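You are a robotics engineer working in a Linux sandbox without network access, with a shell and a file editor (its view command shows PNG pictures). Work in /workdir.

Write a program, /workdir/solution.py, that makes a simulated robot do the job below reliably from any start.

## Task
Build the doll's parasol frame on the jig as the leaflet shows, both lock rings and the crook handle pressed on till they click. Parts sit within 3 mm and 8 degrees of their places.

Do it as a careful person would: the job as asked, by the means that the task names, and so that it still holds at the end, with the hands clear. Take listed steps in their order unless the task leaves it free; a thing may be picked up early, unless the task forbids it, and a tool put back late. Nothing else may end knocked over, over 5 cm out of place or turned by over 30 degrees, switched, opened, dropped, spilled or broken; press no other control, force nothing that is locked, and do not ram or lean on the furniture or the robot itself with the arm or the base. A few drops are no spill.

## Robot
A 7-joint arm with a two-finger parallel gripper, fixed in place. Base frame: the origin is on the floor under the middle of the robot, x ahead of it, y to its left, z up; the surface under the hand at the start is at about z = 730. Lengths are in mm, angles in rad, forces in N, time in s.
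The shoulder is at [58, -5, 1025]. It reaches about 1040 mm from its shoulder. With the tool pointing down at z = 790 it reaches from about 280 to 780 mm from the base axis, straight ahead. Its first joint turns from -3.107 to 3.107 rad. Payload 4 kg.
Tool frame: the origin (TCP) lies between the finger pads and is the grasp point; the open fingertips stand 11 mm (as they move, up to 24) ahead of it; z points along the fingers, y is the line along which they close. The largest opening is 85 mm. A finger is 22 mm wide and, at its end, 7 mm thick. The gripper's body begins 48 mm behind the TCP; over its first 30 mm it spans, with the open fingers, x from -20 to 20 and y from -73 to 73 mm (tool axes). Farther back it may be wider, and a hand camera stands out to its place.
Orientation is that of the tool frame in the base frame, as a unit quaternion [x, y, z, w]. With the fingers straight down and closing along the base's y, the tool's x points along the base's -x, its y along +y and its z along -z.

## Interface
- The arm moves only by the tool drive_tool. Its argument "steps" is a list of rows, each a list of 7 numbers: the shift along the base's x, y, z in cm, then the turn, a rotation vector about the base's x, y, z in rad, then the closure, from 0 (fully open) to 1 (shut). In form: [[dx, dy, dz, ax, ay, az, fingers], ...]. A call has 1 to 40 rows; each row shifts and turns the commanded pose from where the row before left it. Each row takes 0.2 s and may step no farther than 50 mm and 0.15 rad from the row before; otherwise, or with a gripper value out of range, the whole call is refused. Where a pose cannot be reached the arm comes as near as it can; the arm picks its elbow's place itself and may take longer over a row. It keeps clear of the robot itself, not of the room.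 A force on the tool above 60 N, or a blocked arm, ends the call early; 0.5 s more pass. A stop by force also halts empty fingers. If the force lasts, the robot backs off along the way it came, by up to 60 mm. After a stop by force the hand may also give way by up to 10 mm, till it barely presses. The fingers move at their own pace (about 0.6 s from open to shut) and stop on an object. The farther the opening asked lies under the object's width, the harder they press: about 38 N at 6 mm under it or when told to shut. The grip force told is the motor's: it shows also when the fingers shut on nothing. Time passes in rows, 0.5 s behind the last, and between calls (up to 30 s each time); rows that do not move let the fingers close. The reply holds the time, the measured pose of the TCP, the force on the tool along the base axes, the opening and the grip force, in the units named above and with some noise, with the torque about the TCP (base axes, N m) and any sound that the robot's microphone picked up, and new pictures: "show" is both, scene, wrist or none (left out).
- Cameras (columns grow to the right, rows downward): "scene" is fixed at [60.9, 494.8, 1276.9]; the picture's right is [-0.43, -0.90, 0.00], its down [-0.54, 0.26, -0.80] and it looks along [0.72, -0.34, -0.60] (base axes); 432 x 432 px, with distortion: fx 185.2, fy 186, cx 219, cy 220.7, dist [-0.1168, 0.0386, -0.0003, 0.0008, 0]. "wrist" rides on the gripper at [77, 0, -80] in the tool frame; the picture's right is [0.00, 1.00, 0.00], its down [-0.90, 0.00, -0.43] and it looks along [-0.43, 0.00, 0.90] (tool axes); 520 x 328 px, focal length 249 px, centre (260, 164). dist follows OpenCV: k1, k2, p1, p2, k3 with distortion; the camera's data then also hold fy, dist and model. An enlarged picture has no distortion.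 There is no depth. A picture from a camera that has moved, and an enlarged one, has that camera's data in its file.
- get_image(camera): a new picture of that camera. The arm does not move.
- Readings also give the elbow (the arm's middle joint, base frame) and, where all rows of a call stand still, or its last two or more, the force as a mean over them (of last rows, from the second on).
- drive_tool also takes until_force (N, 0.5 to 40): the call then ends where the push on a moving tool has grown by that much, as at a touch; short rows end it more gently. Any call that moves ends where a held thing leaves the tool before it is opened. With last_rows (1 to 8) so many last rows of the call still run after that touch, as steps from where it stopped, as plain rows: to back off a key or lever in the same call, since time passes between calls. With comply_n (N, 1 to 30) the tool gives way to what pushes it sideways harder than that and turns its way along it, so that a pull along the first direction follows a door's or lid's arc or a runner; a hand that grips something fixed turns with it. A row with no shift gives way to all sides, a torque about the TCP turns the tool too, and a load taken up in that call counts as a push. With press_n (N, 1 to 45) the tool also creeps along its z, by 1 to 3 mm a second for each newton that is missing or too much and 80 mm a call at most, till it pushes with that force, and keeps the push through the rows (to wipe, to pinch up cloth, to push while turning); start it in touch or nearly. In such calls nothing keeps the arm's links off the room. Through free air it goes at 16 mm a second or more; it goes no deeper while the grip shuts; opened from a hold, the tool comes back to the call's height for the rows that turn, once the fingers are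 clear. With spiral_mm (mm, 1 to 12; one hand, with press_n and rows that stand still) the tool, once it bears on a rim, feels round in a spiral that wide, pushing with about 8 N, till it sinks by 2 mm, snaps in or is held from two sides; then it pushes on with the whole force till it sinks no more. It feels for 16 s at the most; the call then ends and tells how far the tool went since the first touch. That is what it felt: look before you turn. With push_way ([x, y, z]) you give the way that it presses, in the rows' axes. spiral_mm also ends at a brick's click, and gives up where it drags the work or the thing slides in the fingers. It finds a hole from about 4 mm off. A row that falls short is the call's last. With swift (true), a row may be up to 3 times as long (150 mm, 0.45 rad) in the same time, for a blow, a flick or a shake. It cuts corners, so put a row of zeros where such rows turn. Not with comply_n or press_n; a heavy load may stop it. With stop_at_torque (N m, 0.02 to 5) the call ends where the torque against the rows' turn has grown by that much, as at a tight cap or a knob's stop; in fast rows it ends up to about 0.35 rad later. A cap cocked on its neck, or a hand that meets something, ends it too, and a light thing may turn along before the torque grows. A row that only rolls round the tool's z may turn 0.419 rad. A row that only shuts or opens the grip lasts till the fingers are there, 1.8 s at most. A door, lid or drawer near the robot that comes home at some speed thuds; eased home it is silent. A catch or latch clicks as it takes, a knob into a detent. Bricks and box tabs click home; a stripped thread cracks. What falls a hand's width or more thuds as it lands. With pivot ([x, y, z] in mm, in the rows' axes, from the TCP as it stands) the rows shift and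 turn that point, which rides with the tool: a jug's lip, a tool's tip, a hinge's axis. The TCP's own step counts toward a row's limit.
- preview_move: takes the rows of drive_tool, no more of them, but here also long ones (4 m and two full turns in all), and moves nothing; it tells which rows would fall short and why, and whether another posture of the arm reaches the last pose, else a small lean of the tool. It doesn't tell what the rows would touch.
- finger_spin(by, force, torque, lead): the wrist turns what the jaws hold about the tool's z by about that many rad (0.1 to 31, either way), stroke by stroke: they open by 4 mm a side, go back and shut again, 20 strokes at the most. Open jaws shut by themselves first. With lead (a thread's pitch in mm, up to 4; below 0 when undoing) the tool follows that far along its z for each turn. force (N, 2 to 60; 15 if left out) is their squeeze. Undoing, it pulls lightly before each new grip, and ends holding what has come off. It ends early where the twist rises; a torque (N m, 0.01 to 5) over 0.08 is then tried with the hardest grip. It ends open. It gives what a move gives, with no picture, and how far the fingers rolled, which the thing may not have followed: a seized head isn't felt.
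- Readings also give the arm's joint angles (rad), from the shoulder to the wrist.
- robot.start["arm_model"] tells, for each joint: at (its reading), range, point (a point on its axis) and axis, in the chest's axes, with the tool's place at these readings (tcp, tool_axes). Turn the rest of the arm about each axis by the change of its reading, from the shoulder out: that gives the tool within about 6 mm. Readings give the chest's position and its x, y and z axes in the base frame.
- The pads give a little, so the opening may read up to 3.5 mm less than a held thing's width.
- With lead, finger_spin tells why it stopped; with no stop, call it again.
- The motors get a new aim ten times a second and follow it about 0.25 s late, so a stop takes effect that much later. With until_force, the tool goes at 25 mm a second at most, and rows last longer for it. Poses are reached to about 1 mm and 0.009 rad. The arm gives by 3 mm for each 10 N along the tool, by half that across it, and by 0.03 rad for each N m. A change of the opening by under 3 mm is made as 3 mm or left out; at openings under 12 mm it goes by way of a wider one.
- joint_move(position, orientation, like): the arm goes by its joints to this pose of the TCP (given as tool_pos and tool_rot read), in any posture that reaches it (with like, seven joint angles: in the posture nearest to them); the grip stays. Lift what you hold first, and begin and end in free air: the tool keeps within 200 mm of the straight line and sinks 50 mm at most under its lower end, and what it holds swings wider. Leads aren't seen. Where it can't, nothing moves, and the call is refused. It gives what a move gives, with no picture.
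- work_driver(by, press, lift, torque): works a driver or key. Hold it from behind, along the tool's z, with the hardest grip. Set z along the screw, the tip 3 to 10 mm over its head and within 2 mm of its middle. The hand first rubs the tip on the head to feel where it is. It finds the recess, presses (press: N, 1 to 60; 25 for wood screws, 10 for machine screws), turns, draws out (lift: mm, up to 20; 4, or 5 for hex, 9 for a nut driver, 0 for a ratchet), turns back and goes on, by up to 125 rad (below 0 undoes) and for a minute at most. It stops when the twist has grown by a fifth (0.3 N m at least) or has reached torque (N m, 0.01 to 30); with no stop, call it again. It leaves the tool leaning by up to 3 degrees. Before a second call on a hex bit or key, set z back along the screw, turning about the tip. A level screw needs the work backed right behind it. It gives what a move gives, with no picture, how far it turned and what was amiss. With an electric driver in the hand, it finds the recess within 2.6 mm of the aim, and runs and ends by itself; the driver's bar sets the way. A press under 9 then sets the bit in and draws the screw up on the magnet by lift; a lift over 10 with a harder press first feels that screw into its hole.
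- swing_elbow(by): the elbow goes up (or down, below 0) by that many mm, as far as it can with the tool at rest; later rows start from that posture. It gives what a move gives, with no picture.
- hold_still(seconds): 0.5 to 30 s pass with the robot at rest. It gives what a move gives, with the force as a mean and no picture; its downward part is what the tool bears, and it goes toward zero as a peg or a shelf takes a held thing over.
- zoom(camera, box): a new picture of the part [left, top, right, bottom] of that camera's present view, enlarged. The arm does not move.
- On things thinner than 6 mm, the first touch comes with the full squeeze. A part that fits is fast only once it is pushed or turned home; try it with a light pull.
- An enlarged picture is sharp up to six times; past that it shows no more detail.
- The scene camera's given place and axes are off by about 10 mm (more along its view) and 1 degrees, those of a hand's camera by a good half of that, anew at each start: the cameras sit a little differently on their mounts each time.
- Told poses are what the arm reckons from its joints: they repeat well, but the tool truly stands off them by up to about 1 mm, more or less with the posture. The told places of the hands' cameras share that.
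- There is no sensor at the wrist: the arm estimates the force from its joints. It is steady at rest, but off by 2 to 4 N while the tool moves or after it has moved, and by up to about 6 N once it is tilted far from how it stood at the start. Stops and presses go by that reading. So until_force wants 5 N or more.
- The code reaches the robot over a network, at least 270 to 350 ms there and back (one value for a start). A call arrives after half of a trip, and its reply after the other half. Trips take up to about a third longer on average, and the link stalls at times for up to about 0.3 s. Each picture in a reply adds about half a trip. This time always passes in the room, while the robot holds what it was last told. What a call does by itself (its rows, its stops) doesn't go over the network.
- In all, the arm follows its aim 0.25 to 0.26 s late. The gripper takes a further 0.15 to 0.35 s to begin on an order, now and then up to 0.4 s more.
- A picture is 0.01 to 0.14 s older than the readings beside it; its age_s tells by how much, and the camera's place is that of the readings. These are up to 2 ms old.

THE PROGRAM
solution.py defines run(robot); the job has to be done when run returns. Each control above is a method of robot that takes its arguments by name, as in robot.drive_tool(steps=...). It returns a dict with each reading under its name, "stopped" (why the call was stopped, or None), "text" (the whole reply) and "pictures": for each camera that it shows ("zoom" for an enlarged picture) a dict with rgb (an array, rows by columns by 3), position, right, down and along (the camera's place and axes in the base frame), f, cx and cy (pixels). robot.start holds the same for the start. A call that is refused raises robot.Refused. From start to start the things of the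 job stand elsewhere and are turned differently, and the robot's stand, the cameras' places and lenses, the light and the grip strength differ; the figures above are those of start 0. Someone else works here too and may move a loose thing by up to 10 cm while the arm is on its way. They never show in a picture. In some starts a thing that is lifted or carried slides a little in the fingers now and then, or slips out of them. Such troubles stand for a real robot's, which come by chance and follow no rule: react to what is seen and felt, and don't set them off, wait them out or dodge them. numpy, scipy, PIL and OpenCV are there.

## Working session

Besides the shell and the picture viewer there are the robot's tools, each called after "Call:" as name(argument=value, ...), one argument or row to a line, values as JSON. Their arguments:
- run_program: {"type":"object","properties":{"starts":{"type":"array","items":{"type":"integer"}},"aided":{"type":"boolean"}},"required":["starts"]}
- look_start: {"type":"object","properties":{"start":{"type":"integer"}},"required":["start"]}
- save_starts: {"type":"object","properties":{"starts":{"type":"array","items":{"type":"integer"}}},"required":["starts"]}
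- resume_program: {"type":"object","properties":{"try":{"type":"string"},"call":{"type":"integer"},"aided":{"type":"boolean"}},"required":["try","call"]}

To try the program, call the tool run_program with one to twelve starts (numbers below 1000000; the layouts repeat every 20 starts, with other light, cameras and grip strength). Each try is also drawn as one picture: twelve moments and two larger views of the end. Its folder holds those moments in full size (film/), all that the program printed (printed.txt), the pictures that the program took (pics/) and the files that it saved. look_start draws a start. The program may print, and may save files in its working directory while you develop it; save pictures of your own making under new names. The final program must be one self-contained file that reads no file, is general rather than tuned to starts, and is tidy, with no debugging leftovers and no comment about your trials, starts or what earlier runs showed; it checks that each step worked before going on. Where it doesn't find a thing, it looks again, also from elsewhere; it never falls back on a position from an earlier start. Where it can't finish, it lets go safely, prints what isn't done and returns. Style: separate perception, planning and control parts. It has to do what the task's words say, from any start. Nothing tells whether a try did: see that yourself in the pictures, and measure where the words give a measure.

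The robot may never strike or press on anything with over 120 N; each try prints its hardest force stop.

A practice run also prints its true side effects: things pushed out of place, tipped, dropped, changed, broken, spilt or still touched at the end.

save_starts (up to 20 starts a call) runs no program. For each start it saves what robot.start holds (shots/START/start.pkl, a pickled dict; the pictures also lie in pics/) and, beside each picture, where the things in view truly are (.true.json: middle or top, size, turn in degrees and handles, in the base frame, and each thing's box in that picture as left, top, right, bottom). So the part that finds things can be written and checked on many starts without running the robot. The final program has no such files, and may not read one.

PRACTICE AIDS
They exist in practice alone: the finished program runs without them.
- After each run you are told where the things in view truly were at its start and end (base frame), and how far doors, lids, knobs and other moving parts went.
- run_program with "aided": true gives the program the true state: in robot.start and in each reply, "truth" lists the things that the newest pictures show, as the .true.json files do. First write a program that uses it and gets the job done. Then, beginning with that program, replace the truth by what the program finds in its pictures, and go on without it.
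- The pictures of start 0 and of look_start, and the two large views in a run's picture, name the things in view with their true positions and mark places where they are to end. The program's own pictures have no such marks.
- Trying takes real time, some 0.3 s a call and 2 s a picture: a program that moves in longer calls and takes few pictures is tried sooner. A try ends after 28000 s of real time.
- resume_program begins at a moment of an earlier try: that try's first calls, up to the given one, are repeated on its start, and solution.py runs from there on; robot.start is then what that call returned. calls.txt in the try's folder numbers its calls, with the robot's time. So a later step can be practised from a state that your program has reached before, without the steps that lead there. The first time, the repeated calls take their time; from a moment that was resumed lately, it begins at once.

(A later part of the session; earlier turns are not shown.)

```bash
cd /workdir && cat src/20_fitting.py src/30_finding.py
```

```text
# ======================================================================================
# Perception: pictures and the fitting of shapes to them
# ======================================================================================

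NOMINAL_MOUNT = shift(77, 0, -80) @ turn_y(-25.45 * DEG) @ turn_z(np.pi / 2)
TABLE_CAST = 0.11
PIXEL_MIDDLE = 0.5
FINGER_MARGIN = 1.0
SAMPLES_PER_VIEW = 60
CHANCE_SCORE = 0.25


class Lens:
    """The hand's camera: its told place on the tool, how it truly stands off that, and the table's tone in it."""

    def __init__(self):
        self.told_places = []
        self.pose = np.eye(4)
        self.table_tone = None

    @property
    def told(self):
        return nudged(NOMINAL_MOUNT, np.median(self.told_places, 0))

    def note(self, tool, picture):
        self.told_places.append(twist_between(tool @ NOMINAL_MOUNT, told_camera(picture)))

    def balance(self, views):
        """Takes the green table top in these views as the measure of all colours."""
        tones = np.vstack([view.logs[::3, ::3].reshape(-1, 3) for view in views])
        green = (tones[:, 0] > 4) & (tones[:, 1:].max(1) < 0.02) & (np.abs(tones[:, 1:].sum(1) + 2 * TABLE_CAST) < 0.14)
        self.table_tone = np.median(tones[green] if green.any() else tones, 0)


def told_camera(picture):
    pose = shift(*picture["position"])
    pose[:3, :3] = Rotation.from_matrix(np.c_[picture["right"], picture["down"], picture["along"]]).as_matrix()
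    return pose


class View:
    """A picture of the hand's camera, without distortion."""

    def __init__(self, picture, lens, opening):
        self.focal, self.centre = picture["f"], np.array([picture["cx"], picture["cy"]], float)
        self.matrix = np.vstack([np.c_[self.focal * np.eye(2), self.centre - PIXEL_MIDDLE], UP])
        self.rgb = np.ascontiguousarray(picture["rgb"])
        if picture.get("dist") is not None and np.any(picture["dist"]):
            bent = self.matrix @ np.diag([1, picture.get("fy", self.focal) / self.focal, 1])
            self.rgb = cv2.undistort(self.rgb, bent, np.asarray(picture["dist"], float), None, self.matrix)
        self.size = np.array(self.rgb.shape[1::-1])
        self.lens, self.told = lens, told_camera(picture)
        self.tool = self.told @ inverse(lens.told)
        self.fingers = [Body(shape(round(opening)), np.eye(4), in_hand=True) for shape in (pads_shape, links_shape)]
        self.tone = cv2.GaussianBlur(np.sqrt(self.rgb.astype(np.float32) + 6), (0, 0), 0.8)
        self.noise = 0.02 + float(np.median(norm(np.diff(self.tone[::4], axis=1))))
        self._likeness = {}

    @property
    def camera(self):
        return self.told @ self.lens.pose

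    @property
    def eye(self):
        return self.camera[:3, 3]

    @property
    def logs(self):
        """Logarithms of each pixel's brightness, and of its red and its blue over its green."""
        red, green, blue = np.log(cv2.GaussianBlur(self.rgb.astype(np.float32), (0, 0), 0.6) + 4).transpose(2, 0, 1)
        return np.dstack([(red + green + blue) / 3, red - green, blue - green])

    def tint(self):
        """Each pixel's brightness against the table top, and its hue and chroma with the light's cast taken out."""
        brightness, red, blue = (self.logs - self.lens.table_tone).transpose(2, 0, 1)
        return brightness, np.arctan2(red - TABLE_CAST, TABLE_CAST - blue), np.hypot(red - TABLE_CAST, TABLE_CAST - blue)

    def likeness(self, colour):
        """How well each pixel has the colour, from 0 to 1."""
        if colour not in self._likeness:
            (brightness, hue, chroma), ranges = self.tint, np.array(colour) * [[1], [DEG], [1]]
            middle, half = ranges.mean(1), np.ptp(ranges, axis=1) / 2
            offs = ((np.abs(brightness - middle[0]) - half[0]) / 0.15,
                    (np.abs(wrap(hue - middle[1])) - half[1]) * chroma / (0.008 + 0.015 * chroma),
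                    (np.abs(chroma - middle[2]) - half[2]) / (0.02 + 0.05 * chroma))
            self._likeness[colour] = np.exp(-0.5 * sum(np.maximum(off, 0) ** 2 for off in offs)).astype(np.float32)
        return self._likeness[colour]

    def uncovered(self, bodies=()):
        """The pixels that look well down, past the fingers and the given bodies."""
        grid = np.dstack(np.meshgrid(*(np.linspace(0, size, 12) for size in self.size)))
        mask = (cv2.resize(self.rays(grid)[..., 2], tuple(self.size)) < -0.3).astype(np.uint8)
        for body in [*bodies, *self.fingers]:
            pose = self.pose_of(body)
            for _, corners in body.shape.solids:
                corners = apply(pose, corners)
                corners = corners[apply(inverse(self.camera), corners)[:, 2] > 5]
                if len(corners):
                    outline = cv2.convexHull(np.round(np.clip(self.project(corners), -4000, 4000)).astype(np.int32))
                    cv2.fillConvexPoly(mask, outline, 0)
                    cv2.polylines(mask, [outline], True, 0, 1 + round(2.5 * min(self.scale_at(corners[0]), 6)))
        return mask.astype(np.float32)

    def pose_of(self, body):
        return self.tool @ body.pose if body.in_hand else body.pose

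    def project(self, points):
        local = apply(inverse(self.camera), points)
        return self.centre + self.focal * local[..., :2] / np.maximum(local[..., 2:], 1.0) - PIXEL_MIDDLE

    def rays(self, pixels):
        flat = (np.asarray(pixels, float) + PIXEL_MIDDLE - self.centre) / self.focal
        return unit(np.concatenate([flat, np.ones_like(flat[..., :1])], -1) @ self.camera[:3, :3].T)

    def scale_at(self, point):
        """Pixels for each mm at that point."""
        return self.focal / max(apply(inverse(self.camera), point)[2], 20.0)

    def frames(self, pixels, border=2):
        return np.all((pixels >= border) & (pixels <= self.size - 1 - border), -1)

    def hidden(self, points, bodies, margin=0.4):
        """Which points the fingers or the given bodies, grown by the margin, hide."""
        hidden = np.zeros(len(points), bool)
        for body in [*bodies, *self.fingers]:
            back = inverse(self.pose_of(body))
            grown = max(margin, FINGER_MARGIN) if body in self.fingers else margin
            hidden |= body.shape.hides(apply(back, points), apply(back, self.eye), grown)
        return hidden

    def edge_samples(self, body, others=(), spacing=5.0, border=2):
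        """Points on the body's visible edges (own frame), their pixels and the edges' normals there."""
        pose = self.pose_of(body)
        eye = apply(inverse(pose), self.eye)
        edges = body.shape.outline(eye)
        lengths = norm(np.diff(self.project(apply(pose, edges)), axis=1)[:, 0])
        ends = np.cumsum(np.minimum(lengths, 1500))
        marks = np.arange(spacing / 2, ends[-1], spacing)
        which = np.searchsorted(ends, marks)
        part = 1 - (ends[which] - marks) / np.minimum(lengths[which], 1500)
        along = edges[which, 1] - edges[which, 0]
        points = edges[which, 0] + part[:, None] * along
        pixels = self.project(apply(pose, points))
        keep = np.flatnonzero(self.frames(pixels, border))
        keep = keep[~body.shape.hides(points[keep], eye)]
        keep = keep[~self.hidden(apply(pose, points[keep]), [other for other in others if other is not body], -0.12)]
        tangents = unit(self.project(apply(pose, points[keep] + 0.01 * unit(along[keep]))) - pixels[keep])
        return points[keep], pixels[keep], tangents[:, ::-1] * [1, -1]

    def steps(self, pixels, normals, reach):
        """The brightness or colour steps along each normal: their offsets and their strengths (0 to 1)."""
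        offsets = np.arange(-reach - 2, reach + 3, dtype=np.float32)
        profile = 0
        for aside in (-1.5, 0, 1.5):
            start = pixels + aside * normals[:, ::-1] * [1, -1]
            grid = (start[:, None] + offsets[None, :, None] * normals[:, None]).astype(np.float32)
            profile = profile + cv2.remap(self.tone, grid, None, cv2.INTER_LINEAR, borderMode=cv2.BORDER_REPLICATE)
        slope = norm(profile[:, 2:] - profile[:, :-2]) / 6
        before, middle, after = slope[:, :-2], slope[:, 1:-1], slope[:, 2:]
        peak = (middle >= before) & (middle > after)
        where = offsets[2:-2] + 0.5 * (before - after) / np.minimum(before - 2 * middle + after, -1e-6) * peak
        strength = peak * middle ** 2 / (middle ** 2 + (3 * self.noise) ** 2) * (middle > 1.2 * self.noise)
        best = np.argsort(-middle * peak, 1)[:, :6]
        return np.take_along_axis(where, best, 1), np.take_along_axis(strength, best, 1)


def pixel_rates(view, body, points, normals):
    """How far the samples move along their normals as the body and as the camera is nudged."""
    to_camera = inverse(view.camera) @ view.pose_of(body)
    local = apply(to_camera, points)
    across = np.c_[normals, -np.sum(normals * local[:, :2], 1) / local[:, 2]] * view.focal / local[:, 2:]
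    own = across @ to_camera[:3, :3]
    return np.c_[own, np.cross(points, own)], -np.c_[across, np.cross(local, across)]


def fit(views, bodies, others=(), reach=8.0, lens_slack=None, wobble=0.0, finest=1.0):
    """Moves the bodies until their edges lie on those in the pictures, and scores each from 0 to 1.

    reach is how far off (pixels) they may be at first. With lens_slack the camera's place on the hand is
    fitted too; with wobble (mm) each picture may have been taken that far from its told place.
    """
    lens = views[0].lens
    movers = [*bodies, *([lens] if lens_slack is not None else [])]
    slack = np.concatenate([body.slack for body in bodies] + [lens_slack] * (lens_slack is not None)
                           + [np.r_[[wobble] * 3, [wobble / 600] * 3]] * len(views))
    free = slack > 0
    origins, told = [mover.pose for mover in movers], [view.told for view in views]
    total = np.zeros(len(slack))
    rounds = max(int(np.ceil(np.log2(max(reach / finest, 1)))), 1)
    for width in [*np.geomspace(reach / 1.5, finest, rounds + 1), finest]:
        rates, places, strengths, shares, owners = [], [], [], [], []
        for v, view in enumerate(views):
            for b, body in enumerate(bodies):
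                points, pixels, normals = view.edge_samples(body, [*others, *bodies], 4.0 + width)
                if not len(points):
                    continue
                rate = np.zeros((len(points), len(slack)))
                rate[:, 6 * b:6 * b + 6], by_camera = pixel_rates(view, body, points, normals)
                if lens_slack is not None:
                    rate[:, 6 * len(bodies):6 * len(movers)] = by_camera
                if not body.in_hand:
                    rate[:, 6 * (len(movers) + v):6 * (len(movers) + v + 1)] = by_camera
                where, strength = view.steps(pixels, normals, int(2.5 * width) + 1)
                rates.append(rate[:, free] * slack[free])
                places.append(where)
                strengths.append(strength)
                shares.append(np.full(len(points), min(1.0, SAMPLES_PER_VIEW / len(points))))
                owners.append(np.full(len(points), b))
        if not rates:
            for body in bodies:
                body.score = body.evidence = 0.0
            break
        rates, places, strengths, shares, owners = map(np.concatenate, (rates, places, strengths, shares, owners))
        step, so_far = np.zeros(free.sum()), total[free] / slack[free]
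        for _ in range(8):
            likeness = strengths * np.exp(-0.5 * ((places - (rates @ step)[:, None]) / width) ** 2)
            support = likeness.sum(1)
            aim = (likeness * places).sum(1) / np.maximum(support, 1e-9)
            weight = shares * support / (support + 0.25) / (0.6 * width) ** 2
            normal = rates.T @ (rates * weight[:, None]) + np.eye(len(step))
            step = np.linalg.solve(normal, rates.T @ (weight * aim) - so_far)
        total[free] += step * slack[free]
        for k, (mover, origin) in enumerate(zip(movers, origins)):
            mover.pose = nudged(origin, total[6 * k:6 * k + 6])
        if wobble:
            for k, (view, place) in enumerate(zip(views, told), len(movers)):
                view.told = nudged(place @ lens.pose, total[6 * k:6 * k + 6]) @ inverse(lens.pose)
        for b, body in enumerate(bodies):
            mine = owners == b
            body.score = float(likeness[mine].max(1).sum() / (mine.sum() + 5))
            body.evidence = (body.score - CHANCE_SCORE) * np.sqrt(mine.sum())
    for view, place in zip(views, told):
        view.told = place


def best_fit(views, body, poses, others, reach):
    """Fits the body from each of the poses, and leaves it at the one with the most evidence."""
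    others = [other for other in others if other is not body]
    trials = [Body(body.shape, pose, body.slack, body.in_hand) for pose in poses]
    for trial in trials:
        fit(views, [trial], others, reach)
    best = max(trials, key=lambda trial: trial.evidence)
    body.pose, body.score, body.evidence = best.pose, best.score, best.evidence
    return trials


# ======================================================================================
# Perception: finding things
# ======================================================================================

LEVEL_STEP = 7.0
COLOUR_WEIGHT = 0.35
SEEN, FOUND = 0.5, 0.62


class Chart:
    """A square of the table as the views show it, redrawn as from straight above in cells."""

    def __init__(self, views, middle, half, cell):
        self.views, self.cell = views, cell
        steps = np.arange(-int(half / cell), int(half / cell)) * cell
        self.places = np.stack(np.meshgrid(steps, steps), -1) + middle[:2]
        self.masks = [view.uncovered() for view in views]
        self.slopes = functools.cache(self._slopes)

    def mapping(self, view, height, finer=1):
        """The homography from the cells at this height, each split so many times, to the view's pixels."""
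        size = self.cell / finer
        x, y = self.places[0, 0] - (self.cell - size) / 2
        return view.matrix @ inverse(view.camera)[:3] @ [[size, 0, x], [0, size, y], [0, 0, TABLE_Z + height], [0, 0, 1]]

    def warped(self, view, image, height, finer=1):
        size = finer * len(self.places)
        return cv2.warpPerspective(image, self.mapping(view, height, finer), (size, size),
                                   flags=cv2.INTER_LINEAR | cv2.WARP_INVERSE_MAP)

    def blurred(self, view, image, share):
        """The view's image, blurred over this share of a cell."""
        scale = view.focal / (view.eye[2] - TABLE_Z)
        return cv2.GaussianBlur(image, (0, 0), max(share * self.cell * scale, 0.3))

    def mean(self, images, masks, heights, quorum):
        """For the cells at each height, the mean of the views' images; it fades where under a quorum shows them."""
        total = 0
        for view, image, mask in zip(self.views, images, masks):
            both = self.blurred(view, np.dstack([image * mask, mask]), 0.35)
            total = total + np.array([self.warped(view, both, height) for height in heights])
        return total[..., 0] / np.maximum(total[..., 1], quorum)

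    def colours(self, colour, height):
        return self.mean([view.likeness(colour) for view in self.views], self.masks, [height], 0.5)[0]

    def _slopes(self, level):
        """For eight directions, how well an edge across that direction shows in each cell at this level."""
        total = 0
        for view, mask in zip(self.views, self.masks):
            tone = self.warped(view, self.blurred(view, view.tone, 0.3), level * LEVEL_STEP, 2)
            shown = cv2.erode(self.warped(view, mask, level * LEVEL_STEP), np.ones((5, 5)))
            dx, dy = cv2.Scharr(tone, -1, 1, 0) / 32, cv2.Scharr(tone, -1, 0, 1) / 32
            xx, yy, xy = (dx * dx).sum(2), (dy * dy).sum(2), (dx * dy).sum(2)
            strength, angle = (xx + yy) / (xx + yy + 0.25 ** 2), 0.5 * np.arctan2(2 * xy, xx - yy)
            maps = np.array([cv2.resize(strength * np.cos(angle - k * np.pi / 8) ** 8, shown.shape, interpolation=cv2.INTER_AREA)
                             for k in range(8)], np.float32)
            total = total + (maps - maps.mean(0)) * shown / len(self.views)
        return total

    def footprint(self, points, grown=0.0):
        """The cells that the convex outline of these points covers."""
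        mask = np.zeros(self.places.shape[:2], np.uint8)
        outline = cv2.convexHull(np.round(16 * (points[:, :2] - self.places[0, 0]) / self.cell).astype(np.int32))
        cv2.fillConvexPoly(mask, outline, 1, shift=4)
        if grown:
            cv2.polylines(mask, [outline], True, 1, 2 * round(grown / self.cell), shift=4)
        return mask

    def find_fixture(self, fixture):
        """The score and the pose with which the fixture's patch best covers its colour, with table top around it."""
        colours = self.colours(fixture.colour, fixture.level) - self.colours(TABLE_TOP, fixture.level)
        stencil, matches = Chart([], np.zeros(2), norm(fixture.patch).max() + 40, self.cell), []
        for yaw in np.arange(0, 2 * np.pi / fixture.turns, 2.5 * DEG):
            patch, whole = apply(turn_z(yaw), fixture.patch), apply(turn_z(yaw), fixture.shape.corners)
            inside = stencil.footprint(patch)
            around = stencil.footprint(patch, 20) & ~inside & ~stencil.footprint(whole)
            score = cv2.filter2D(colours, -1, inside / inside.sum() - around / around.sum(), borderType=cv2.BORDER_CONSTANT)
            matches.append((score.max() / 2, level_pose([*self.places.reshape(-1, 2)[score.argmax()], TABLE_Z], yaw)))
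        return max(matches, key=lambda match: match[0])

    def table(self):
        """The cells of the table top, with all that stands on it."""
        bare = cv2.morphologyEx((self.colours(TABLE_TOP, 0) > 0.6).astype(np.uint8), cv2.MORPH_OPEN, np.ones((3, 3)))
        _, labels, stats, _ = cv2.connectedComponentsWithStats(bare)
        large = np.flatnonzero(stats[1:, cv2.CC_STAT_AREA] * self.cell ** 2 > 100 ** 2) + 1
        return cv2.erode(self.footprint(self.places[np.isin(labels, large)]) if len(large) else bare, np.ones((3, 3)))

    def table_in(self, view):
        """The view's pixels that look onto the table."""
        return cv2.warpPerspective(self.table.astype(np.float32), self.mapping(view, 0), tuple(view.size))

    def spots(self, kind, masks):
        """The likeliest places of a part, with their scores, by its colour or any odd one in the pixels not masked."""
        heights = np.arange(4, 100 if isinstance(kind, Rod) else STICK_TOP + 20, LEVEL_STEP)
        images = [part_likeness(view, kind) + 0.15 * np.maximum(1 - sum(map(view.likeness, (TABLE_TOP, WOOD, BLUE))), 0)
                  for view in self.views]
        size = min(kind.radius / 2, 12) / self.cell
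        blobs = np.array([(cv2.GaussianBlur(layer, (0, 0), size) - cv2.GaussianBlur(layer, (0, 0), 3 * size)) * (1 - height / 700)
                          for layer, height in zip(self.mean(images, masks, heights, 1.8), heights)])
        spots = []
        while len(spots) < 8 and blobs.max() > 0.015:
            level, row, column = np.unravel_index(blobs.argmax(), blobs.shape)
            place = np.r_[self.places[row, column], TABLE_Z + heights[level]]
            spots.append((blobs.max(), place))
            for layer, height in zip(blobs, heights):
                for view in self.views:
                    along = place + (view.eye - place) * (height - heights[level]) / (view.eye[2] - place[2])
                    cell = np.round((along[:2] - self.places[0, 0]) / self.cell).astype(int)
                    cv2.circle(layer, tuple(cell.tolist()), round((kind.radius + 15) / self.cell), 0, -1)
        return spots

    def scan(self, shape, pose, yaws, count):
        """For each yaw, the score and pose of the best match of a shape that lies as in the pose, anywhere."""
        points, angles = edges_from_above(shape, pose, count)
        levels = np.round((points[:, 2] - TABLE_Z) / LEVEL_STEP).astype(int)
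        reach = int(norm(points[:, :2]).max() / self.cell) + 2
        size = len(self.places) - 2 * reach
        matches = []
        for yaw in yaws:
            cells = np.round(apply(turn_z(yaw), points)[:, :2] / self.cell).astype(int) + reach
            ways = np.round((angles + yaw) * 8 / np.pi).astype(int) % 8
            total = np.zeros((size, size), np.float32)
            for (x, y), way, level in zip(cells, ways, levels):
                total += self.slopes(level)[way, y:y + size, x:x + size]
            y, x = np.unravel_index(total.argmax(), total.shape)
            matches.append((total[y, x] / len(points), shift(*self.places[y + reach, x + reach]) @ turn_z(yaw) @ pose))
        return matches


def edges_from_above(shape, pose, count):
    """So many points on the edges that show from above, and the bearings of the edges' normals."""
    eye = apply(inverse(pose), pose[:3, 3] + 1e4 * UP)
    edges = shape.outline(eye)
    along = np.diff(apply(pose, edges), axis=1)[:, 0]
    ends = np.cumsum(norm(along[:, :2]) * (np.abs(along[:, 2]) < 2 * norm(along[:, :2])))
    marks = (np.arange(6 * count) + 0.5) * ends[-1] / (6 * count)
    which = np.searchsorted(ends, marks)
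    points = edges[which, 1] - ((ends[which] - marks) / norm(along[which, :2]))[:, None] * np.diff(edges[which], axis=1)[:, 0]
    keep = np.flatnonzero(~shape.hides(points, eye, -0.02))
    keep = keep[np.linspace(0, len(keep) - 1, count).astype(int)]
    return apply(pose, points[keep]), bearing(along[which[keep]].T) + np.pi / 2


def part_likeness(view, kind):
    """How well each pixel has one of the part's colours, leaving out the thin seams between other colours."""
    likeness = sum(view.likeness(colour) for colour, _, _ in kind.paint)
    return cv2.morphologyEx(np.minimum(likeness, 1), cv2.MORPH_OPEN, np.ones((2, 2)))


def colour_match(kind, pose, views, others=()):
    """How well the views show the part's colours where it would be, from 0 to 1; hidden points count as a half."""
    match = 0.0
    for colour, points, weight in kind.paint:
        points, values = apply(pose, points), [0.5]
        for view in views:
            pixels = view.project(points)
            shown = view.frames(pixels)
            if others:
                shown[shown] = ~view.hidden(points[shown], others)
            values += list(view.likeness(colour)[tuple(np.round(pixels[shown]).astype(int).T[::-1])])
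        match += weight * np.mean(values)
    return match


def judge(part, views, others, reach):
    """Fits the part to the views, and tells how well its edges and its colours agree with them."""
    others = [other for other in others if other is not part]
    fit(views, [part], others, reach * views[0].scale_at(part.middle))
    return part.score + COLOUR_WEIGHT * colour_match(part.kind, part.pose, views, others)


def find_bar(kind, views, masks, place):
    """The two ends of the straight line near the place along which the views best show the rod's colours."""
    chart, rise = Chart(views, place, kind.tip + 15, 2.0), 2.5
    heights = np.arange(max(place[2] - TABLE_Z - 60, 1), place[2] - TABLE_Z + 60, rise)
    volume = chart.mean([part_likeness(view, kind) for view in views], masks, heights, 1.8)
    origin, scale = np.r_[chart.places[0, 0], TABLE_Z + heights[0]], np.array([chart.cell, chart.cell, rise])
    points = origin + scale * np.argwhere(volume >= 0.7 * volume.max())[:, ::-1]
    random, length = np.random.default_rng(0), 2 * kind.radius
    first, second = points[random.integers(len(points), size=(2, 6000))]
    ends = first[:, None] + unit(second - first)[:, None] * length * ([[0], [1]] - random.random((len(first), 1, 1)))
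    for scatter in (3, 2, 1.2, 0.6, 0):
        middles, along = ends.mean(1, keepdims=True), unit(np.diff(ends, axis=1))
        samples = middles + along * length * np.linspace(-0.5, 0.5, 40)[:, None]
        scores = map_coordinates(volume, ((samples - origin) / scale).T[::-1], order=1).mean(0)
        scores *= (norm(along[:, 0]) > 0.5) * np.exp(-(np.maximum(norm(middles[:, 0] - place) - length / 2, 0) / 30) ** 2)
        best = samples[np.argsort(-scores)[:30]][:, [0, -1]]
        ends = np.repeat(best, 30, 0) + scatter * random.normal(size=(900, 2, 3))
    return best[0]


def poses_on_bar(kind, ends):
    """The ways in which a rod may lie between two ends: either way round, and rolled by any angle."""
    rolls = np.arange(0, 360 if kind.flip_height is None else 180, 22.5) * DEG
    return [(0.0, level_pose(ends.mean(0), bearing(along)) @ turn_y(-np.arcsin(along[2])) @ turn_x(roll) @ shift(-kind.middle[0]))
            for along in (unit(ends[1] - ends[0]), unit(ends[0] - ends[1])) for roll in rolls]


def poses_near(kind, views, place):
    """Poses, with their scores, in which the part's edges match the views: on the table or at about the place's height."""
    cell = 1.0 + kind.radius / 60
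    chart = Chart(views, place, 1.7 * kind.radius + 24, cell)
    yaws = np.arange(0, 2 * np.pi, min(15 * DEG, 2 * cell / kind.radius) if kind.turns == 1 else 15 * DEG)
    matches = []
    for lie in kind.lies:
        support = place[2] - TABLE_Z - apply(lie, kind.middle)[2]
        for level in {max(round(support / LEVEL_STEP) + step, 0) for step in (-2, 0, 2)} | ({0} if support < 30 else set()):
            matches += chart.scan(kind.shape, raised(lie, TABLE_Z + level * LEVEL_STEP), yaws, 70)
    return sorted(matches, key=lambda match: -match[0])[:300]


def best_trial(kind, poses, views, others):
    """The part fitted from the best of these poses, and how well it agrees with the views."""
    slack = slack_for(kind, (3, 2, 2, 0.25, 0.03, 0.03) if isinstance(kind, Rod) else (4, 4, 4, 0.12, 0.12, 0.12))
    results = []
    for pose in poses:
        trial = Part(kind.shape, pose, slack, kind=kind)
        worth = judge(trial, views, others, 2.5)
        sunk = max(TABLE_Z - apply(trial.pose, kind.shape.corners)[:, 2].min(), 0)
        trial.pose = raised(trial.pose, sunk)
        results.append((trial, worth - 0.02 * sunk ** 2))
    return max(results, key=lambda result: result[1] + 0.01 * result[0].evidence)


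def mistakable(kind):
    """Sets of moves, in the part's frame, to poses that may be mistaken for the true one."""
    def about_middle(vector):
        return shift(*kind.middle) @ turn(vector) @ shift(*-kind.middle)

    if isinstance(kind, Rod):
        slides = [shift(x) for x in np.arange(-24, 25, 4)]
        rolls = [turn_x(roll * DEG) for roll in range(0, 360 if kind.flip_height is None else 180, 30)]
        return slides + [about_middle(np.pi * UP) @ slide for slide in slides], rolls, slides[5:8]
    tilts = [about_middle(angle * DEG * axis) for angle in (-14, 14) for axis in np.eye(3)[:2 + (kind.turns > 0)]]
    flips = [about_middle([np.pi, 0, 0])] * (kind.flip_height is None)
    return [np.eye(4), *flips, *tilts], [np.eye(4), *tilts]


def polish(part, views, others):
    """The part in the pose near its present one that agrees best with the views; None if they don't show it."""
    for moves in mistakable(part.kind):
        part, worth = best_trial(part.kind, [part.pose @ move for move in moves], views, others)
    return part if worth > FOUND else None


def locate(kind, views, place, others):
    """The part as the close views show it near this place, lying in any way; None if they don't show it."""
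    if isinstance(kind, Rod):
        masks = [view.uncovered([other for other in others if isinstance(other, Part)]) for view in views]
        matches = poses_on_bar(kind, find_bar(kind, views, masks, place))
    else:
        matches = poses_near(kind, views, place)
    poses = []
    for _, pose in sorted(matches, key=lambda match: -match[0] - COLOUR_WEIGHT * colour_match(kind, match[1], views)):
        if len(poses) < 10 and all(isinstance(kind, Rod) or apart(kind, pose, other) > 5 for other in poses):
            poses.append(pose)
    part, worth = best_trial(kind, poses, views, others)
    return part if worth > SEEN else None


def slack_for(kind, slack):
    """Round parts show no turn about their axis."""
    return np.array(slack, float) * [1, 1, 1, 1, 1, kind.turns > 0]


def sliding_slack(part, normal, slide, spin, firm=0.5):
    """The slack of a part that can slide on a plane and turn on it; the plane's normal is in the part's frame."""
    return slack_for(part.kind, np.r_[slide + (firm - slide) * normal ** 2, 0.01 + spin * np.abs(normal)])


def apart(kind, first, second):
    """How far a part's points must move to get from one pose to the other, or to a twin of it."""
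    sizes = np.ptp(kind.shape.corners, axis=0) / 2
    marks = kind.middle + np.vstack([np.diag(sizes), -np.diag(sizes)])
    if not kind.turns:
        marks = kind.middle + kind.radius * np.array([UP, -UP])
    return min(norm(apply(first, marks) - apply(second @ twin, marks)).max() for twin in kind.twins)
```

```bash
cd /workdir && cat src/40_motion.py src/45_handling.py
```

```text
# ======================================================================================
# Planning: the arm's postures and its routes
# ======================================================================================

SHOULDER = np.array([60.0, 0.0, 1024.6])
UPPER_ARM, FOREARM, HAND_LENGTH = 420.7, 314.4, 309.5
JOINT_LOW = np.array([-3.05, -0.4, -3.05, 0.035, -3.05, -2.04, -3.05])
JOINT_HIGH = np.array([3.05, 2.2, 3.05, 2.53, 3.05, 2.04, 3.05])
LINKS = ((0, 0, 0), (0, -11.8, UPPER_ARM), (0, 0, 0), (0, 12.8, FOREARM), (0, 0, 0), (0, 0, HAND_LENGTH), (0, 0, 0))
ROW_SHIFT, LOADED_ROW_SHIFT, ROW_TURN = 44.0, 25.0, 0.135
UNUSABLE = 1e3


def joint_turns(index, angles):
    """The rotations of one joint for a batch of angles, and its axis."""
    c, s, zero, one = np.cos(angles), np.sin(angles), np.zeros_like(angles), np.ones_like(angles)
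    if index % 2:
        return np.stack([c, zero, s, zero, one, zero, -s, zero, c], 1).reshape(-1, 3, 3), np.array([0, 1.0, 0])
    sign = 1.0 if index == 0 else -1.0
    return np.stack([c, -sign * s, zero, sign * s, c, zero, zero, zero, one], 1).reshape(-1, 3, 3), sign * UP


def forward(joints):
    """For a batch of postures: the tool's poses, the Jacobians (m, rad) and the elbows."""
    axes, place = np.tile(np.eye(3), (len(joints), 1, 1)), np.tile(SHOULDER, (len(joints), 1))
    hinges, places = [], []
    for index, link in enumerate(LINKS):
        turns, axis = joint_turns(index, joints[:, index])
        hinges.append(axes @ axis)
        places.append(place)
        axes = axes @ turns
        place = place + axes @ np.array(link, float)
    hinges, places = np.stack(hinges, 1), np.stack(places, 1)
    poses = np.tile(np.eye(4), (len(joints), 1, 1))
    poses[:, :3, :3], poses[:, :3, 3] = axes * [-1, -1, 1], place
    jacobians = np.concatenate([np.cross(hinges, place[:, None] - places) / 1000, hinges], 2).transpose(0, 2, 1)
    return poses, jacobians, places[:, 3]


def wrist_of(pose):
    return pose[:3, 3] - HAND_LENGTH * pose[:3, 2]


def postures(pose):
    """Postures, elbow up, that put the tool near this pose."""
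    reach = wrist_of(pose) - SHOULDER
    distance = norm(reach)
    if not 250 < distance < UPPER_ARM + FOREARM - 3:
        return np.zeros((0, 7))
    out = reach / distance
    along = (distance ** 2 + UPPER_ARM ** 2 - FOREARM ** 2) / (2 * distance)
    up = unit(UP - out * out[2])
    swivels = np.linspace(-0.9, 0.9, 13)[:, None]
    elbows = along * out + np.sqrt(UPPER_ARM ** 2 - along ** 2) * (np.cos(swivels) * up + np.sin(swivels) * np.cross(out, up))
    forwards = np.where(elbows[:, :2] @ out[:2] > -40, 1, -1)
    q1 = np.arctan2(elbows[:, 1] * forwards, elbows[:, 0] * forwards)
    q2 = np.arccos(elbows[:, 2] / UPPER_ARM) * forwards
    axes = joint_turns(0, q1)[0] @ joint_turns(1, q2)[0]
    forearm = np.einsum("nij,ni->nj", axes, unit(reach - elbows))
    q3, q4 = np.arctan2(-forearm[:, 1], forearm[:, 0]), np.arccos(forearm[:, 2])
    axes = axes @ joint_turns(2, q3)[0] @ joint_turns(3, q4)[0]
    rest = axes.transpose(0, 2, 1) @ (pose[:3, :3] * [-1, -1, 1])
    q5, q6 = -np.arctan2(rest[:, 1, 2], rest[:, 0, 2]), np.arccos(np.clip(rest[:, 2, 2], -1, 1))
    q7 = -np.arctan2(rest[:, 2, 1], -rest[:, 2, 0])
    plain = np.c_[q1, q2, q3, q4, q5, q6, q7]
    return np.vstack([plain, np.c_[plain[:, :4], wrap(q5 + np.pi), -q6, wrap(q7 + np.pi)]])


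def elbow_offset(poses, elbows):
    """How far each elbow has swung out of the upright plane through the shoulder and the wrist."""
    out = unit((poses[:, :3, 3] - HAND_LENGTH * poses[:, :3, 2] - SHOULDER)[:, :2])
    return np.abs(out[:, 0] * (elbows - SHOULDER)[:, 1] - out[:, 1] * (elbows - SHOULDER)[:, 0])


def strain(joints, poses, jacobians, elbows):
    """How near each posture is to a joint's end, to a singularity, to the robot's body or to the bench."""
    room = np.minimum(joints - JOINT_LOW, JOINT_HIGH - joints)
    ease = np.sqrt(np.maximum(np.linalg.eigvalsh(jacobians @ jacobians.transpose(0, 2, 1))[:, 0], 1e-9))
    cost = 2 * np.sum(np.maximum(1 - room / 0.35, 0) ** 2, 1) + (0.06 / ease) ** 2
    cost += np.maximum(1 - (elbows[:, 2] - SHOULDER[2]) / 200, 0) ** 2 + (elbow_offset(poses, elbows) / 260) ** 4
    return cost + UNUSABLE * ((room.min(1) < 0.06) | (ease < 0.018) | (elbows[:, 2] < SHOULDER[2] + 30))


def track(joints, path):
    """Follows a path of poses from a batch of postures as the arm would: last postures, worst strains."""
    joints, worst = joints.copy(), np.zeros(len(joints))
    for pose in path:
        for _ in range(6):
            poses, jacobians, elbows = forward(joints)
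            turns = Rotation.from_matrix(pose[:3, :3] @ poses[:, :3, :3].transpose(0, 2, 1)).as_rotvec()
            errors = np.c_[(pose[:3, 3] - poses[:, :3, 3]) / 1000, turns]
            if np.all((norm(errors) < 0.004) | (worst >= UNUSABLE)):
                break
            damped = jacobians @ jacobians.transpose(0, 2, 1) + 1e-4 * np.eye(6)
            steps = np.einsum("nij,ni->nj", jacobians, np.linalg.solve(damped, errors[..., None])[..., 0])
            joints += steps * np.minimum(1, 0.3 / np.maximum(np.abs(steps).max(1, keepdims=True), 1e-9))
        worst = np.maximum(worst, strain(joints, poses, jacobians, elbows) + UNUSABLE * (norm(errors) > 0.006))
        if worst.min() >= UNUSABLE:
            break
    return joints, worst


def side_and_slant(pose):
    """Splits a tool's orientation into its camera's bearing and a slant away from straight down."""
    upright = swing(pose[:3, 2], -UP) @ pose
    return yaw_of(upright), rotation_vector(inverse(upright) @ pose)


def blend(start, end, parts, long_way=False, bow=0.0):
    """Poses between two tool poses. The tool turns about the vertical the short or the long way round,
    and its path bows out to the left by that much."""
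    (side0, slant0), (side1, slant1) = side_and_slant(start), side_and_slant(end)
    sweep, chord = wrap(side1 - side0), end[:3, 3] - start[:3, 3]
    sweep -= long_way * 2 * np.pi * np.sign(sweep)
    aside = bow * unit(np.cross(UP, chord))
    return [shift(*(start[:3, 3] + part * chord + 4 * part * (1 - part) * aside)) @ tool_axes(side0 + part * sweep)
            @ turn(slant0 + part * (slant1 - slant0)) for part in parts]


def stretch(start, end, row_shift=ROW_SHIFT, long_way=False, bow=0.0, eased=True):
    """The poses of the rows from one pose to another, starting and ending gently."""
    probe = blend(start, end, (0, 0.02, 0.5, 0.52, 0.98, 1), long_way, bow)
    full = max(50 * np.max([np.divide(gap(a, b), (row_shift, ROW_TURN)) for a, b in zip(probe[::2], probe[1::2])]), 0.01)
    count = int(np.ceil(full + 1.5 * eased))
    speeds = np.minimum(1, (np.minimum(np.arange(count), np.arange(count)[::-1]) + 1) / 2.5) if eased else np.ones(count)
    while speeds.max() * full > speeds.sum():
        speeds = np.insert(speeds, len(speeds) // 2, speeds.max())
    return blend(start, end, np.cumsum(speeds) / speeds.sum(), long_way, bow)


def along(path, step):
    """Poses, so far apart at most, along a straight path on which the tool doesn't turn."""
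    chord = path[-1][:3, 3] - path[0][:3, 3]
    return [shift(*(part * chord)) @ path[0] for part in np.linspace(0, 1, int(np.ceil(norm(chord) / step)) + 1)]


def surface_points(shape, spacing=4.0):
    """Points along a shape's edges and round sides."""
    edges = np.concatenate([shape.outline(eye) for eye in np.diag([1e4, 1e4, 1e4])[:1 + bool(len(shape.barrels))]])
    points = [np.linspace(a, b, int(norm(b - a) / spacing) + 2) for a, b in edges]
    points = np.vstack([*points, shape.corners])
    return points[np.unique(np.round(points / (0.6 * spacing)), axis=0, return_index=True)[1]]


@functools.cache
def skin(shape):
    return surface_points(shape)


class Obstacles:
    """The table and the things on it, as the hand and its load must keep clear of them."""

    def __init__(self, bodies):
        self.bodies = list(bodies)
        self.points = np.vstack([np.zeros((0, 3))] + [apply(body.pose, skin(body.shape)) for body in self.bodies])
        self.boxes = [apply(body.pose, body.shape.corners) for body in self.bodies]
        self.boxes = [(corners.min(0), corners.max(0)) for corners in self.boxes]

    def room(self, shape, pose, limit=20.0):
        """How far a shape at this pose stays from everything, up to the limit."""
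        corners = apply(pose, shape.corners)
        low, high = corners.min(0) - limit, corners.max(0) + limit
        room = min(limit, corners[:, 2].min() - TABLE_Z)
        near = self.points[np.all((self.points > low) & (self.points < high), 1)]
        if len(near):
            room = min(room, shape.clearance(apply(inverse(pose), near), limit).min())
        for body, (start, end) in zip(self.bodies, self.boxes):
            inside = corners[np.all((corners > start - limit) & (corners < end + limit), 1)]
            if len(inside):
                room = min(room, body.shape.clearance(apply(inverse(body.pose), inside), limit).min())
        return room

    def room_on(self, path, carried, limit=20.0, give_up=-np.inf):
        """The least room along a path of tool poses for the bodies that ride with the tool."""
        least = limit
        for pose, body in itertools.product(path, carried):
            least = min(least, self.room(body.shape, pose @ body.pose, least))
            if least < give_up:
                break
        return least


def hand_bodies(opening):
    """The pads and the rest of the hand."""
    return [Body(shape(round(opening)), np.eye(4), in_hand=True) for shape in (pads_shape, bulk_shape)]


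def work_strain(work):
    """The least strain with which any posture gets through these tool poses."""
    starts = postures(work[0])
    return track(starts, along(work, 60))[1].min() if len(starts) else UNUSABLE


def lifted(pose, height, upright):
    """The pose raised to this height, set upright if wanted, and drawn in or out where the arm needs that."""
    if height <= pose[2, 3] and not upright:
        return pose
    pose = raised(pose, max(height - pose[2, 3], 0))
    if upright:
        pose = shift(*pose[:3, 3]) @ tool_axes(side_and_slant(pose)[0])
    reach = wrist_of(pose) - SHOULDER
    flat = np.clip(norm(reach[:2]), 230, np.sqrt(max(700 ** 2 - reach[2] ** 2, 230 ** 2)))
    return shift(*(unit(reach[:2]) * flat - reach[:2])) @ pose


@dataclass
class Route:
    """Rows to drive, then (if the posture has to change) a move by the joints, then more rows."""
    first: list
    swap: tuple = None
    last: list = field(default_factory=list)


def plan_route(start, joints, work, obstacles, carried):
    """A free route to the first of the poses `work` that ends in a posture fit for them all."""
    goal, job, now = work[0], along(work, 60), np.array([joints], float)
    least, lowest = work_strain(work), max(start[2, 3], goal[2, 3])
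    bearable = max(12.0, track(now, [start])[1][0] + 2)
    heights = [lowest] + [h for h in TABLE_Z + np.array([90, 130, 180, 240, 290, 340]) if h > lowest + 15]
    loaded = any(isinstance(body, Part) for body in carried)

    def free(first, second, *manner):
        needed = min(12.0, max(0.7 * obstacles.room_on([pose for pose in (first, second) if pose is start or pose is goal],
                                                       carried), 0.5))
        return obstacles.room_on(stretch(first, second, 14, *manner, eased=False), carried, needed + 1, needed) >= needed

    def rows(first, second, *manner):
        return stretch(first, second, LOADED_ROW_SHIFT if loaded else ROW_SHIFT, *manner) if max(gap(first, second)) > 1e-4 else []

    fallback = None
    for upright, height in [(False, 0), *itertools.product((False, True), heights)]:
        above, over = lifted(start, height, upright), lifted(goal, height, upright)
        bows = (0, 80, -80, 160, -160) if loaded and height < TABLE_Z + 140 else (0,)
        for bow, long_way in itertools.product(bows, (False, True)):
            path = rows(start, above) + rows(above, over, long_way, bow) + rows(over, goal)
            arrived, on_way = track(now, path)
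            at_work = track(arrived, job)[1][0] if on_way[0] < bearable else UNUSABLE
            good = at_work < least + 1.2
            if good or (at_work < 6 and not fallback):
                if free(above, over, long_way, bow) and free(start, above) and free(over, goal):
                    fallback = Route(path)
                    if good:
                        return fallback
    for height, upright in itertools.product(heights, (False, True)):
        above, over = lifted(start, height, upright), lifted(goal, height, upright)
        risen, rising = track(now, rows(start, above))
        options = postures(over)
        if rising[0] >= bearable or not len(options):
            continue
        options = track(options, [over])[0]
        costs = track(options, [over, *rows(over, goal), *job])[1] + 0.15 * np.abs(options - risen).max(1)
        if costs.min() >= UNUSABLE or not (free(start, above) and free(over, goal)):
            continue
        for best in np.argsort(costs)[:3]:
            sweep = forward(np.linspace(risen[0], options[best], 40))[0]
            if costs[best] < UNUSABLE and obstacles.room_on(sweep, carried, 41, 40) >= 40:
                return Route(rows(start, above), (over, options[best]), rows(over, goal))
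    return fallback


def way_out(pose, obstacles, carried):
    """The lowest pose straight above this one at which the hand and its load are clear of all things."""
    for height in range(0, 260, 10):
        if obstacles.room_on([raised(pose, height)], carried, 4) >= 3:
            return raised(pose, height)
    return raised(pose, 40)


# ======================================================================================
# Planning: grips, the ways to and from the parts' places, and viewpoints
# ======================================================================================

HOVER = 38.0
STEEPEST = 62 * DEG
PAD_ROOM, BULK_ROOM = 0.6, 3.0


@dataclass
class Way:
    """How the hand takes or leaves a part that has this pose: its path down, and the posture that it needs."""
    grip: Grip
    pose: np.ndarray
    path: list
    joints: np.ndarray
    cost: float


def easiest_posture(tool, joints):
    """What it costs to hold the tool at this pose, coming from these joints, and the posture for it."""
    options = postures(tool) if tool[2, 2] < -np.cos(STEEPEST) else []
    if not len(options):
        return UNUSABLE, joints
    costs = strain(options, *forward(options)) + 0.2 * np.abs(options - joints).max(1)
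    return costs.min(), options[costs.argmin()]


def crowding(obstacles, path, opening):
    """What it costs to pass this near to the things around."""
    pads, bulk = hand_bodies(opening)
    poses = along(path, 6)[::-1]
    if obstacles.room_on(poses, [pads], 2, PAD_ROOM) < PAD_ROOM:
        return UNUSABLE
    room = obstacles.room_on(poses, [bulk], 14, BULK_ROOM)
    return UNUSABLE if room < BULK_ROOM else ((14 - room) / 8) ** 2


def cheapest(ways, extra_cost):
    """The best usable way; extra_cost is slow, and is asked only about ways that may still win."""
    best = None
    for way in sorted(ways, key=lambda way: way.cost):
        if way.cost >= (UNUSABLE if best is None else best.cost - 0.3):
            break
        way.cost += extra_cost(way)
        if way.cost < (UNUSABLE if best is None else best.cost):
            best = way
    return best


def approach(tool):
    """The path down to a grip, along the pads' faces."""
    across = tool[:3, 1]
    return [shift(*(HOVER * unit(UP - across * across[2]))) @ tool, tool]


def ways_at(poses, grip, joints, path_to):
    for pose in poses:
        tool = pose @ grip.pose
        cost, posture = easiest_posture(tool, joints)
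        if cost < UNUSABLE:
            yield Way(grip, pose, path_to(tool), posture, cost + 6 * tool[2, 1] ** 2)


def way_to_leave(poses, height, grip, others, joints):
    """The best way to lower a part, held with this grip, from that height into one of the poses."""
    def extra_cost(way):
        opened = crowding(others, approach(way.path[1]), grip.opening)
        if opened >= UNUSABLE or work_strain(way.path) >= UNUSABLE:
            return UNUSABLE
        return max(opened, crowding(others, way.path, grip.width))

    return cheapest(ways_at(poses, grip, joints, lambda tool: [raised(tool, height), tool]), extra_cost)


class Pickup:
    """The ways to take a part from among the other things, worked out as they are needed."""

    def __init__(self, part, others, joints):
        self.part, self.itself, self.others, self.joints = part, Obstacles([part]), Obstacles(others), joints
        self.grips = sorted(part.kind.grips_at(part.pose), key=lambda grip: grip.cost)
        self.way_with = functools.cache(self._way_with)

    def _way_with(self, grip):
        def extra_cost(way):
            opened = crowding(self.others, way.path, grip.opening)
            if opened >= UNUSABLE or crowding(self.itself, way.path, grip.opening) >= UNUSABLE:
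                return UNUSABLE
            return max(opened, crowding(self.others, way.path[1:], grip.width)) + UNUSABLE * (work_strain(way.path) >= UNUSABLE)

        twins = self.part.kind.twins[:1 if isinstance(self.part.kind, Rod) else None]
        return cheapest(ways_at([self.part.pose @ twin for twin in twins], grip, self.joints, approach), extra_cost)

    def way_to(self, poses, height, suits=None):
        """The way to take the part, with a grip that suits, so that it can be lowered into one of the poses."""
        best, least, misses = None, UNUSABLE, 0
        levels = np.unique(np.round([pose[2] for pose in poses], 3).reshape(-1, 4), axis=0)
        for grip in filter(suits, self.grips):
            if grip.cost > least - 1.5 or misses > 40:
                break
            slants, pads = levels @ grip.pose[:, 2], apply(grip.pose, pads_shape(round(grip.opening)).corners)
            lowest = (pads @ levels[:, :3].T + levels[:, 3]).min(0)
            if not np.any((slants < -np.cos(STEEPEST)) & (lowest > TABLE_Z + PAD_ROOM)):
                continue
            take = self.way_with(grip)
            leave = take and way_to_leave(poses, height, grip, self.others, take.joints)
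            misses += take is not None and leave is None and len(poses) > 2
            if leave and grip.cost + take.cost + leave.cost < least:
                best, least = take, grip.cost + take.cost + leave.cost
        return best


def free_spots(chart, things, near, radius, count=3):
    """Places on the bare table, well within reach and away from its edges and from all things."""
    bare = chart.table.copy()
    for body in things:
        bare &= ~chart.footprint(apply(body.pose, body.shape.corners))
    room = cv2.distanceTransform(bare, cv2.DIST_L2, 5) * chart.cell
    cost = np.abs(norm(chart.places - SHOULDER[:2]) - 500) + 0.15 * norm(chart.places - near[:2]) + 4 * np.maximum(radius + 45 - room, 0)
    cost[room < radius] = np.inf
    spots = []
    while len(spots) < count and np.isfinite(cost.min()):
        spots.append(np.r_[chart.places.reshape(-1, 2)[cost.argmin()], TABLE_Z])
        cost[norm(chart.places - spots[-1][:2]) < 80] = np.inf
    return spots


def overhangs(rod, slabs, things):
    """Poses in which a rod lies across a slab's edge with its plain end jutting out, rolled just so far that it
    falls upright when let go. Fingers that hold that end by the rod's top and bottom have room beside the slab."""
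    poses, obstacles = [], Obstacles(things)
    bed = Shape().box((-8, rod.tip + 4), (-8, 8), (2, 25))
    for fixture, body in slabs:
        for start, end in zip(fixture.patch, np.roll(fixture.patch, -1, 0)):
            for point in np.linspace(start, end, int(norm(end - start) / 10))[2:-2]:
                place = body.pose @ level_pose(point + fixture.level * UP, bearing(end - start) - np.pi / 2) @ shift(25 - rod.tip)
                if 300 < norm(apply(place, rod.middle)[:2] - SHOULDER[:2]) < 660 and obstacles.room(bed, place, 2) > 1:
                    poses += [place @ shift(rod.middle[0]) @ rod.resting(turn_x(roll * DEG)) for roll in (40, -40, 140, -140)
                              if abs(roll) < 90 or rod.flip_height is not None]
    return poses


def resting_places(kind, chart, fixtures, things):
    """Sets of poses in which a part may be set down for a new grip, the more useful ones first.
    Each comes with a test of the grips that suit it, if not all do."""
    spots = free_spots(chart, things, fixtures[JIG].pose[:3, 3], kind.radius + 25)
    yaws = np.arange(0, 360, 30) * DEG

    def on_table(attitudes, height=0.0):
        twins = kind.twins[::2 if kind.turns == 0 else 1]
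        for spot in spots:
            yield [level_pose(spot + height * UP, yaw) @ kind.resting(attitude) @ twin
                   for yaw in yaws for attitude in attitudes for twin in twins], None

    if isinstance(kind, Rod):
        obstacles = Obstacles([thing for thing in things if isinstance(thing, Part)])
        lanes = [fixtures[RACK].pose @ place for held, place in RACK.holds if held is kind]
        lanes = [lane for lane in lanes if obstacles.room(kind.shape, lane, 5) > 4]
        for lane in sorted(lanes, key=lambda lane: norm(lane[:2, 3] - SHOULDER[:2]))[:3]:
            yield [lane @ twin for twin in kind.twins], lambda grip: grip.settled is None
        yield from on_table([np.eye(4)])
        slabs = [(fixture, fixtures[fixture]) for fixture in (BOARD, RACK)]
        yield overhangs(kind, slabs, things), lambda grip: grip.pose[0, 3] > kind.tip - 25
        yield from on_table([turn_x(roll * DEG) for roll in (90, -90, 135, -135)], 3.0)
    elif kind is CROOK:
        for height in (0.0, 6.0):
            yield from on_table([turn_x(np.pi / 2), turn_x(-np.pi / 2)], height)
        yield from on_table([turn_x(roll * DEG) @ turn_z(spin * DEG) for roll in (90, -90) for spin in (50, -50)], 4.0)
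    else:
        safe_tilt = 0.6 * np.arctan2(kind.shape.corners[:, 0].max(), kind.middle[2])
        for tilt, height in ((0, 0.0), (0, 6.0), (safe_tilt, 5.0), (np.pi / 2, 0.0)):
            yield from on_table([turn_y(-tilt), turn_x(tilt)][:1 + (kind.turns > 0 and tilt > 0)], height)


def viewpoint(point, distance, side, elevation):
    """The tool's pose that shows the point from that side, a little above the fingers."""
    eye = point + distance * (heading(side) * np.cos(elevation) + UP * np.sin(elevation))
    axes = tool_axes(side, 76 * DEG - elevation)
    return shift(*(eye - apply(axes, NOMINAL_MOUNT[:3, 3]))) @ axes


def plan_view(point, distance, elevation, obstacles, joints, carried, side=None, avoid=()):
    """A free viewpoint that the arm gets to easily: near the given side, and away from the sides to avoid."""
    ways = []
    for azimuth, slant in itertools.product(np.arange(0, 360, 15) * DEG, (0, 15, -15)):
        tool = viewpoint(point, distance, azimuth, elevation + slant * DEG)
        cost, posture = easiest_posture(tool, joints)
        cost += abs(slant) / 15 + sum(6 * max(0, 1 - abs(wrap(azimuth - other)) / 1.5) for other in avoid)
        ways.append(Way(None, tool, [tool], posture, cost + (0 if side is None else 4 * wrap(azimuth - side) ** 2)))

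    def extra_cost(way):
        eye = apply(way.pose, NOMINAL_MOUNT[:3, 3])
        sight = point + np.linspace(0.2, 1, 25)[:, None] * (eye - point)
        blocked = any(body.shape.clearance(apply(inverse(body.pose), sight), 15).min() < 12 for body in obstacles.bodies)
        return 1.5 * blocked + UNUSABLE * (obstacles.room_on(way.path, carried, 21, 20) < 20)

    best = cheapest(ways, extra_cost)
    return best and best.pose
```

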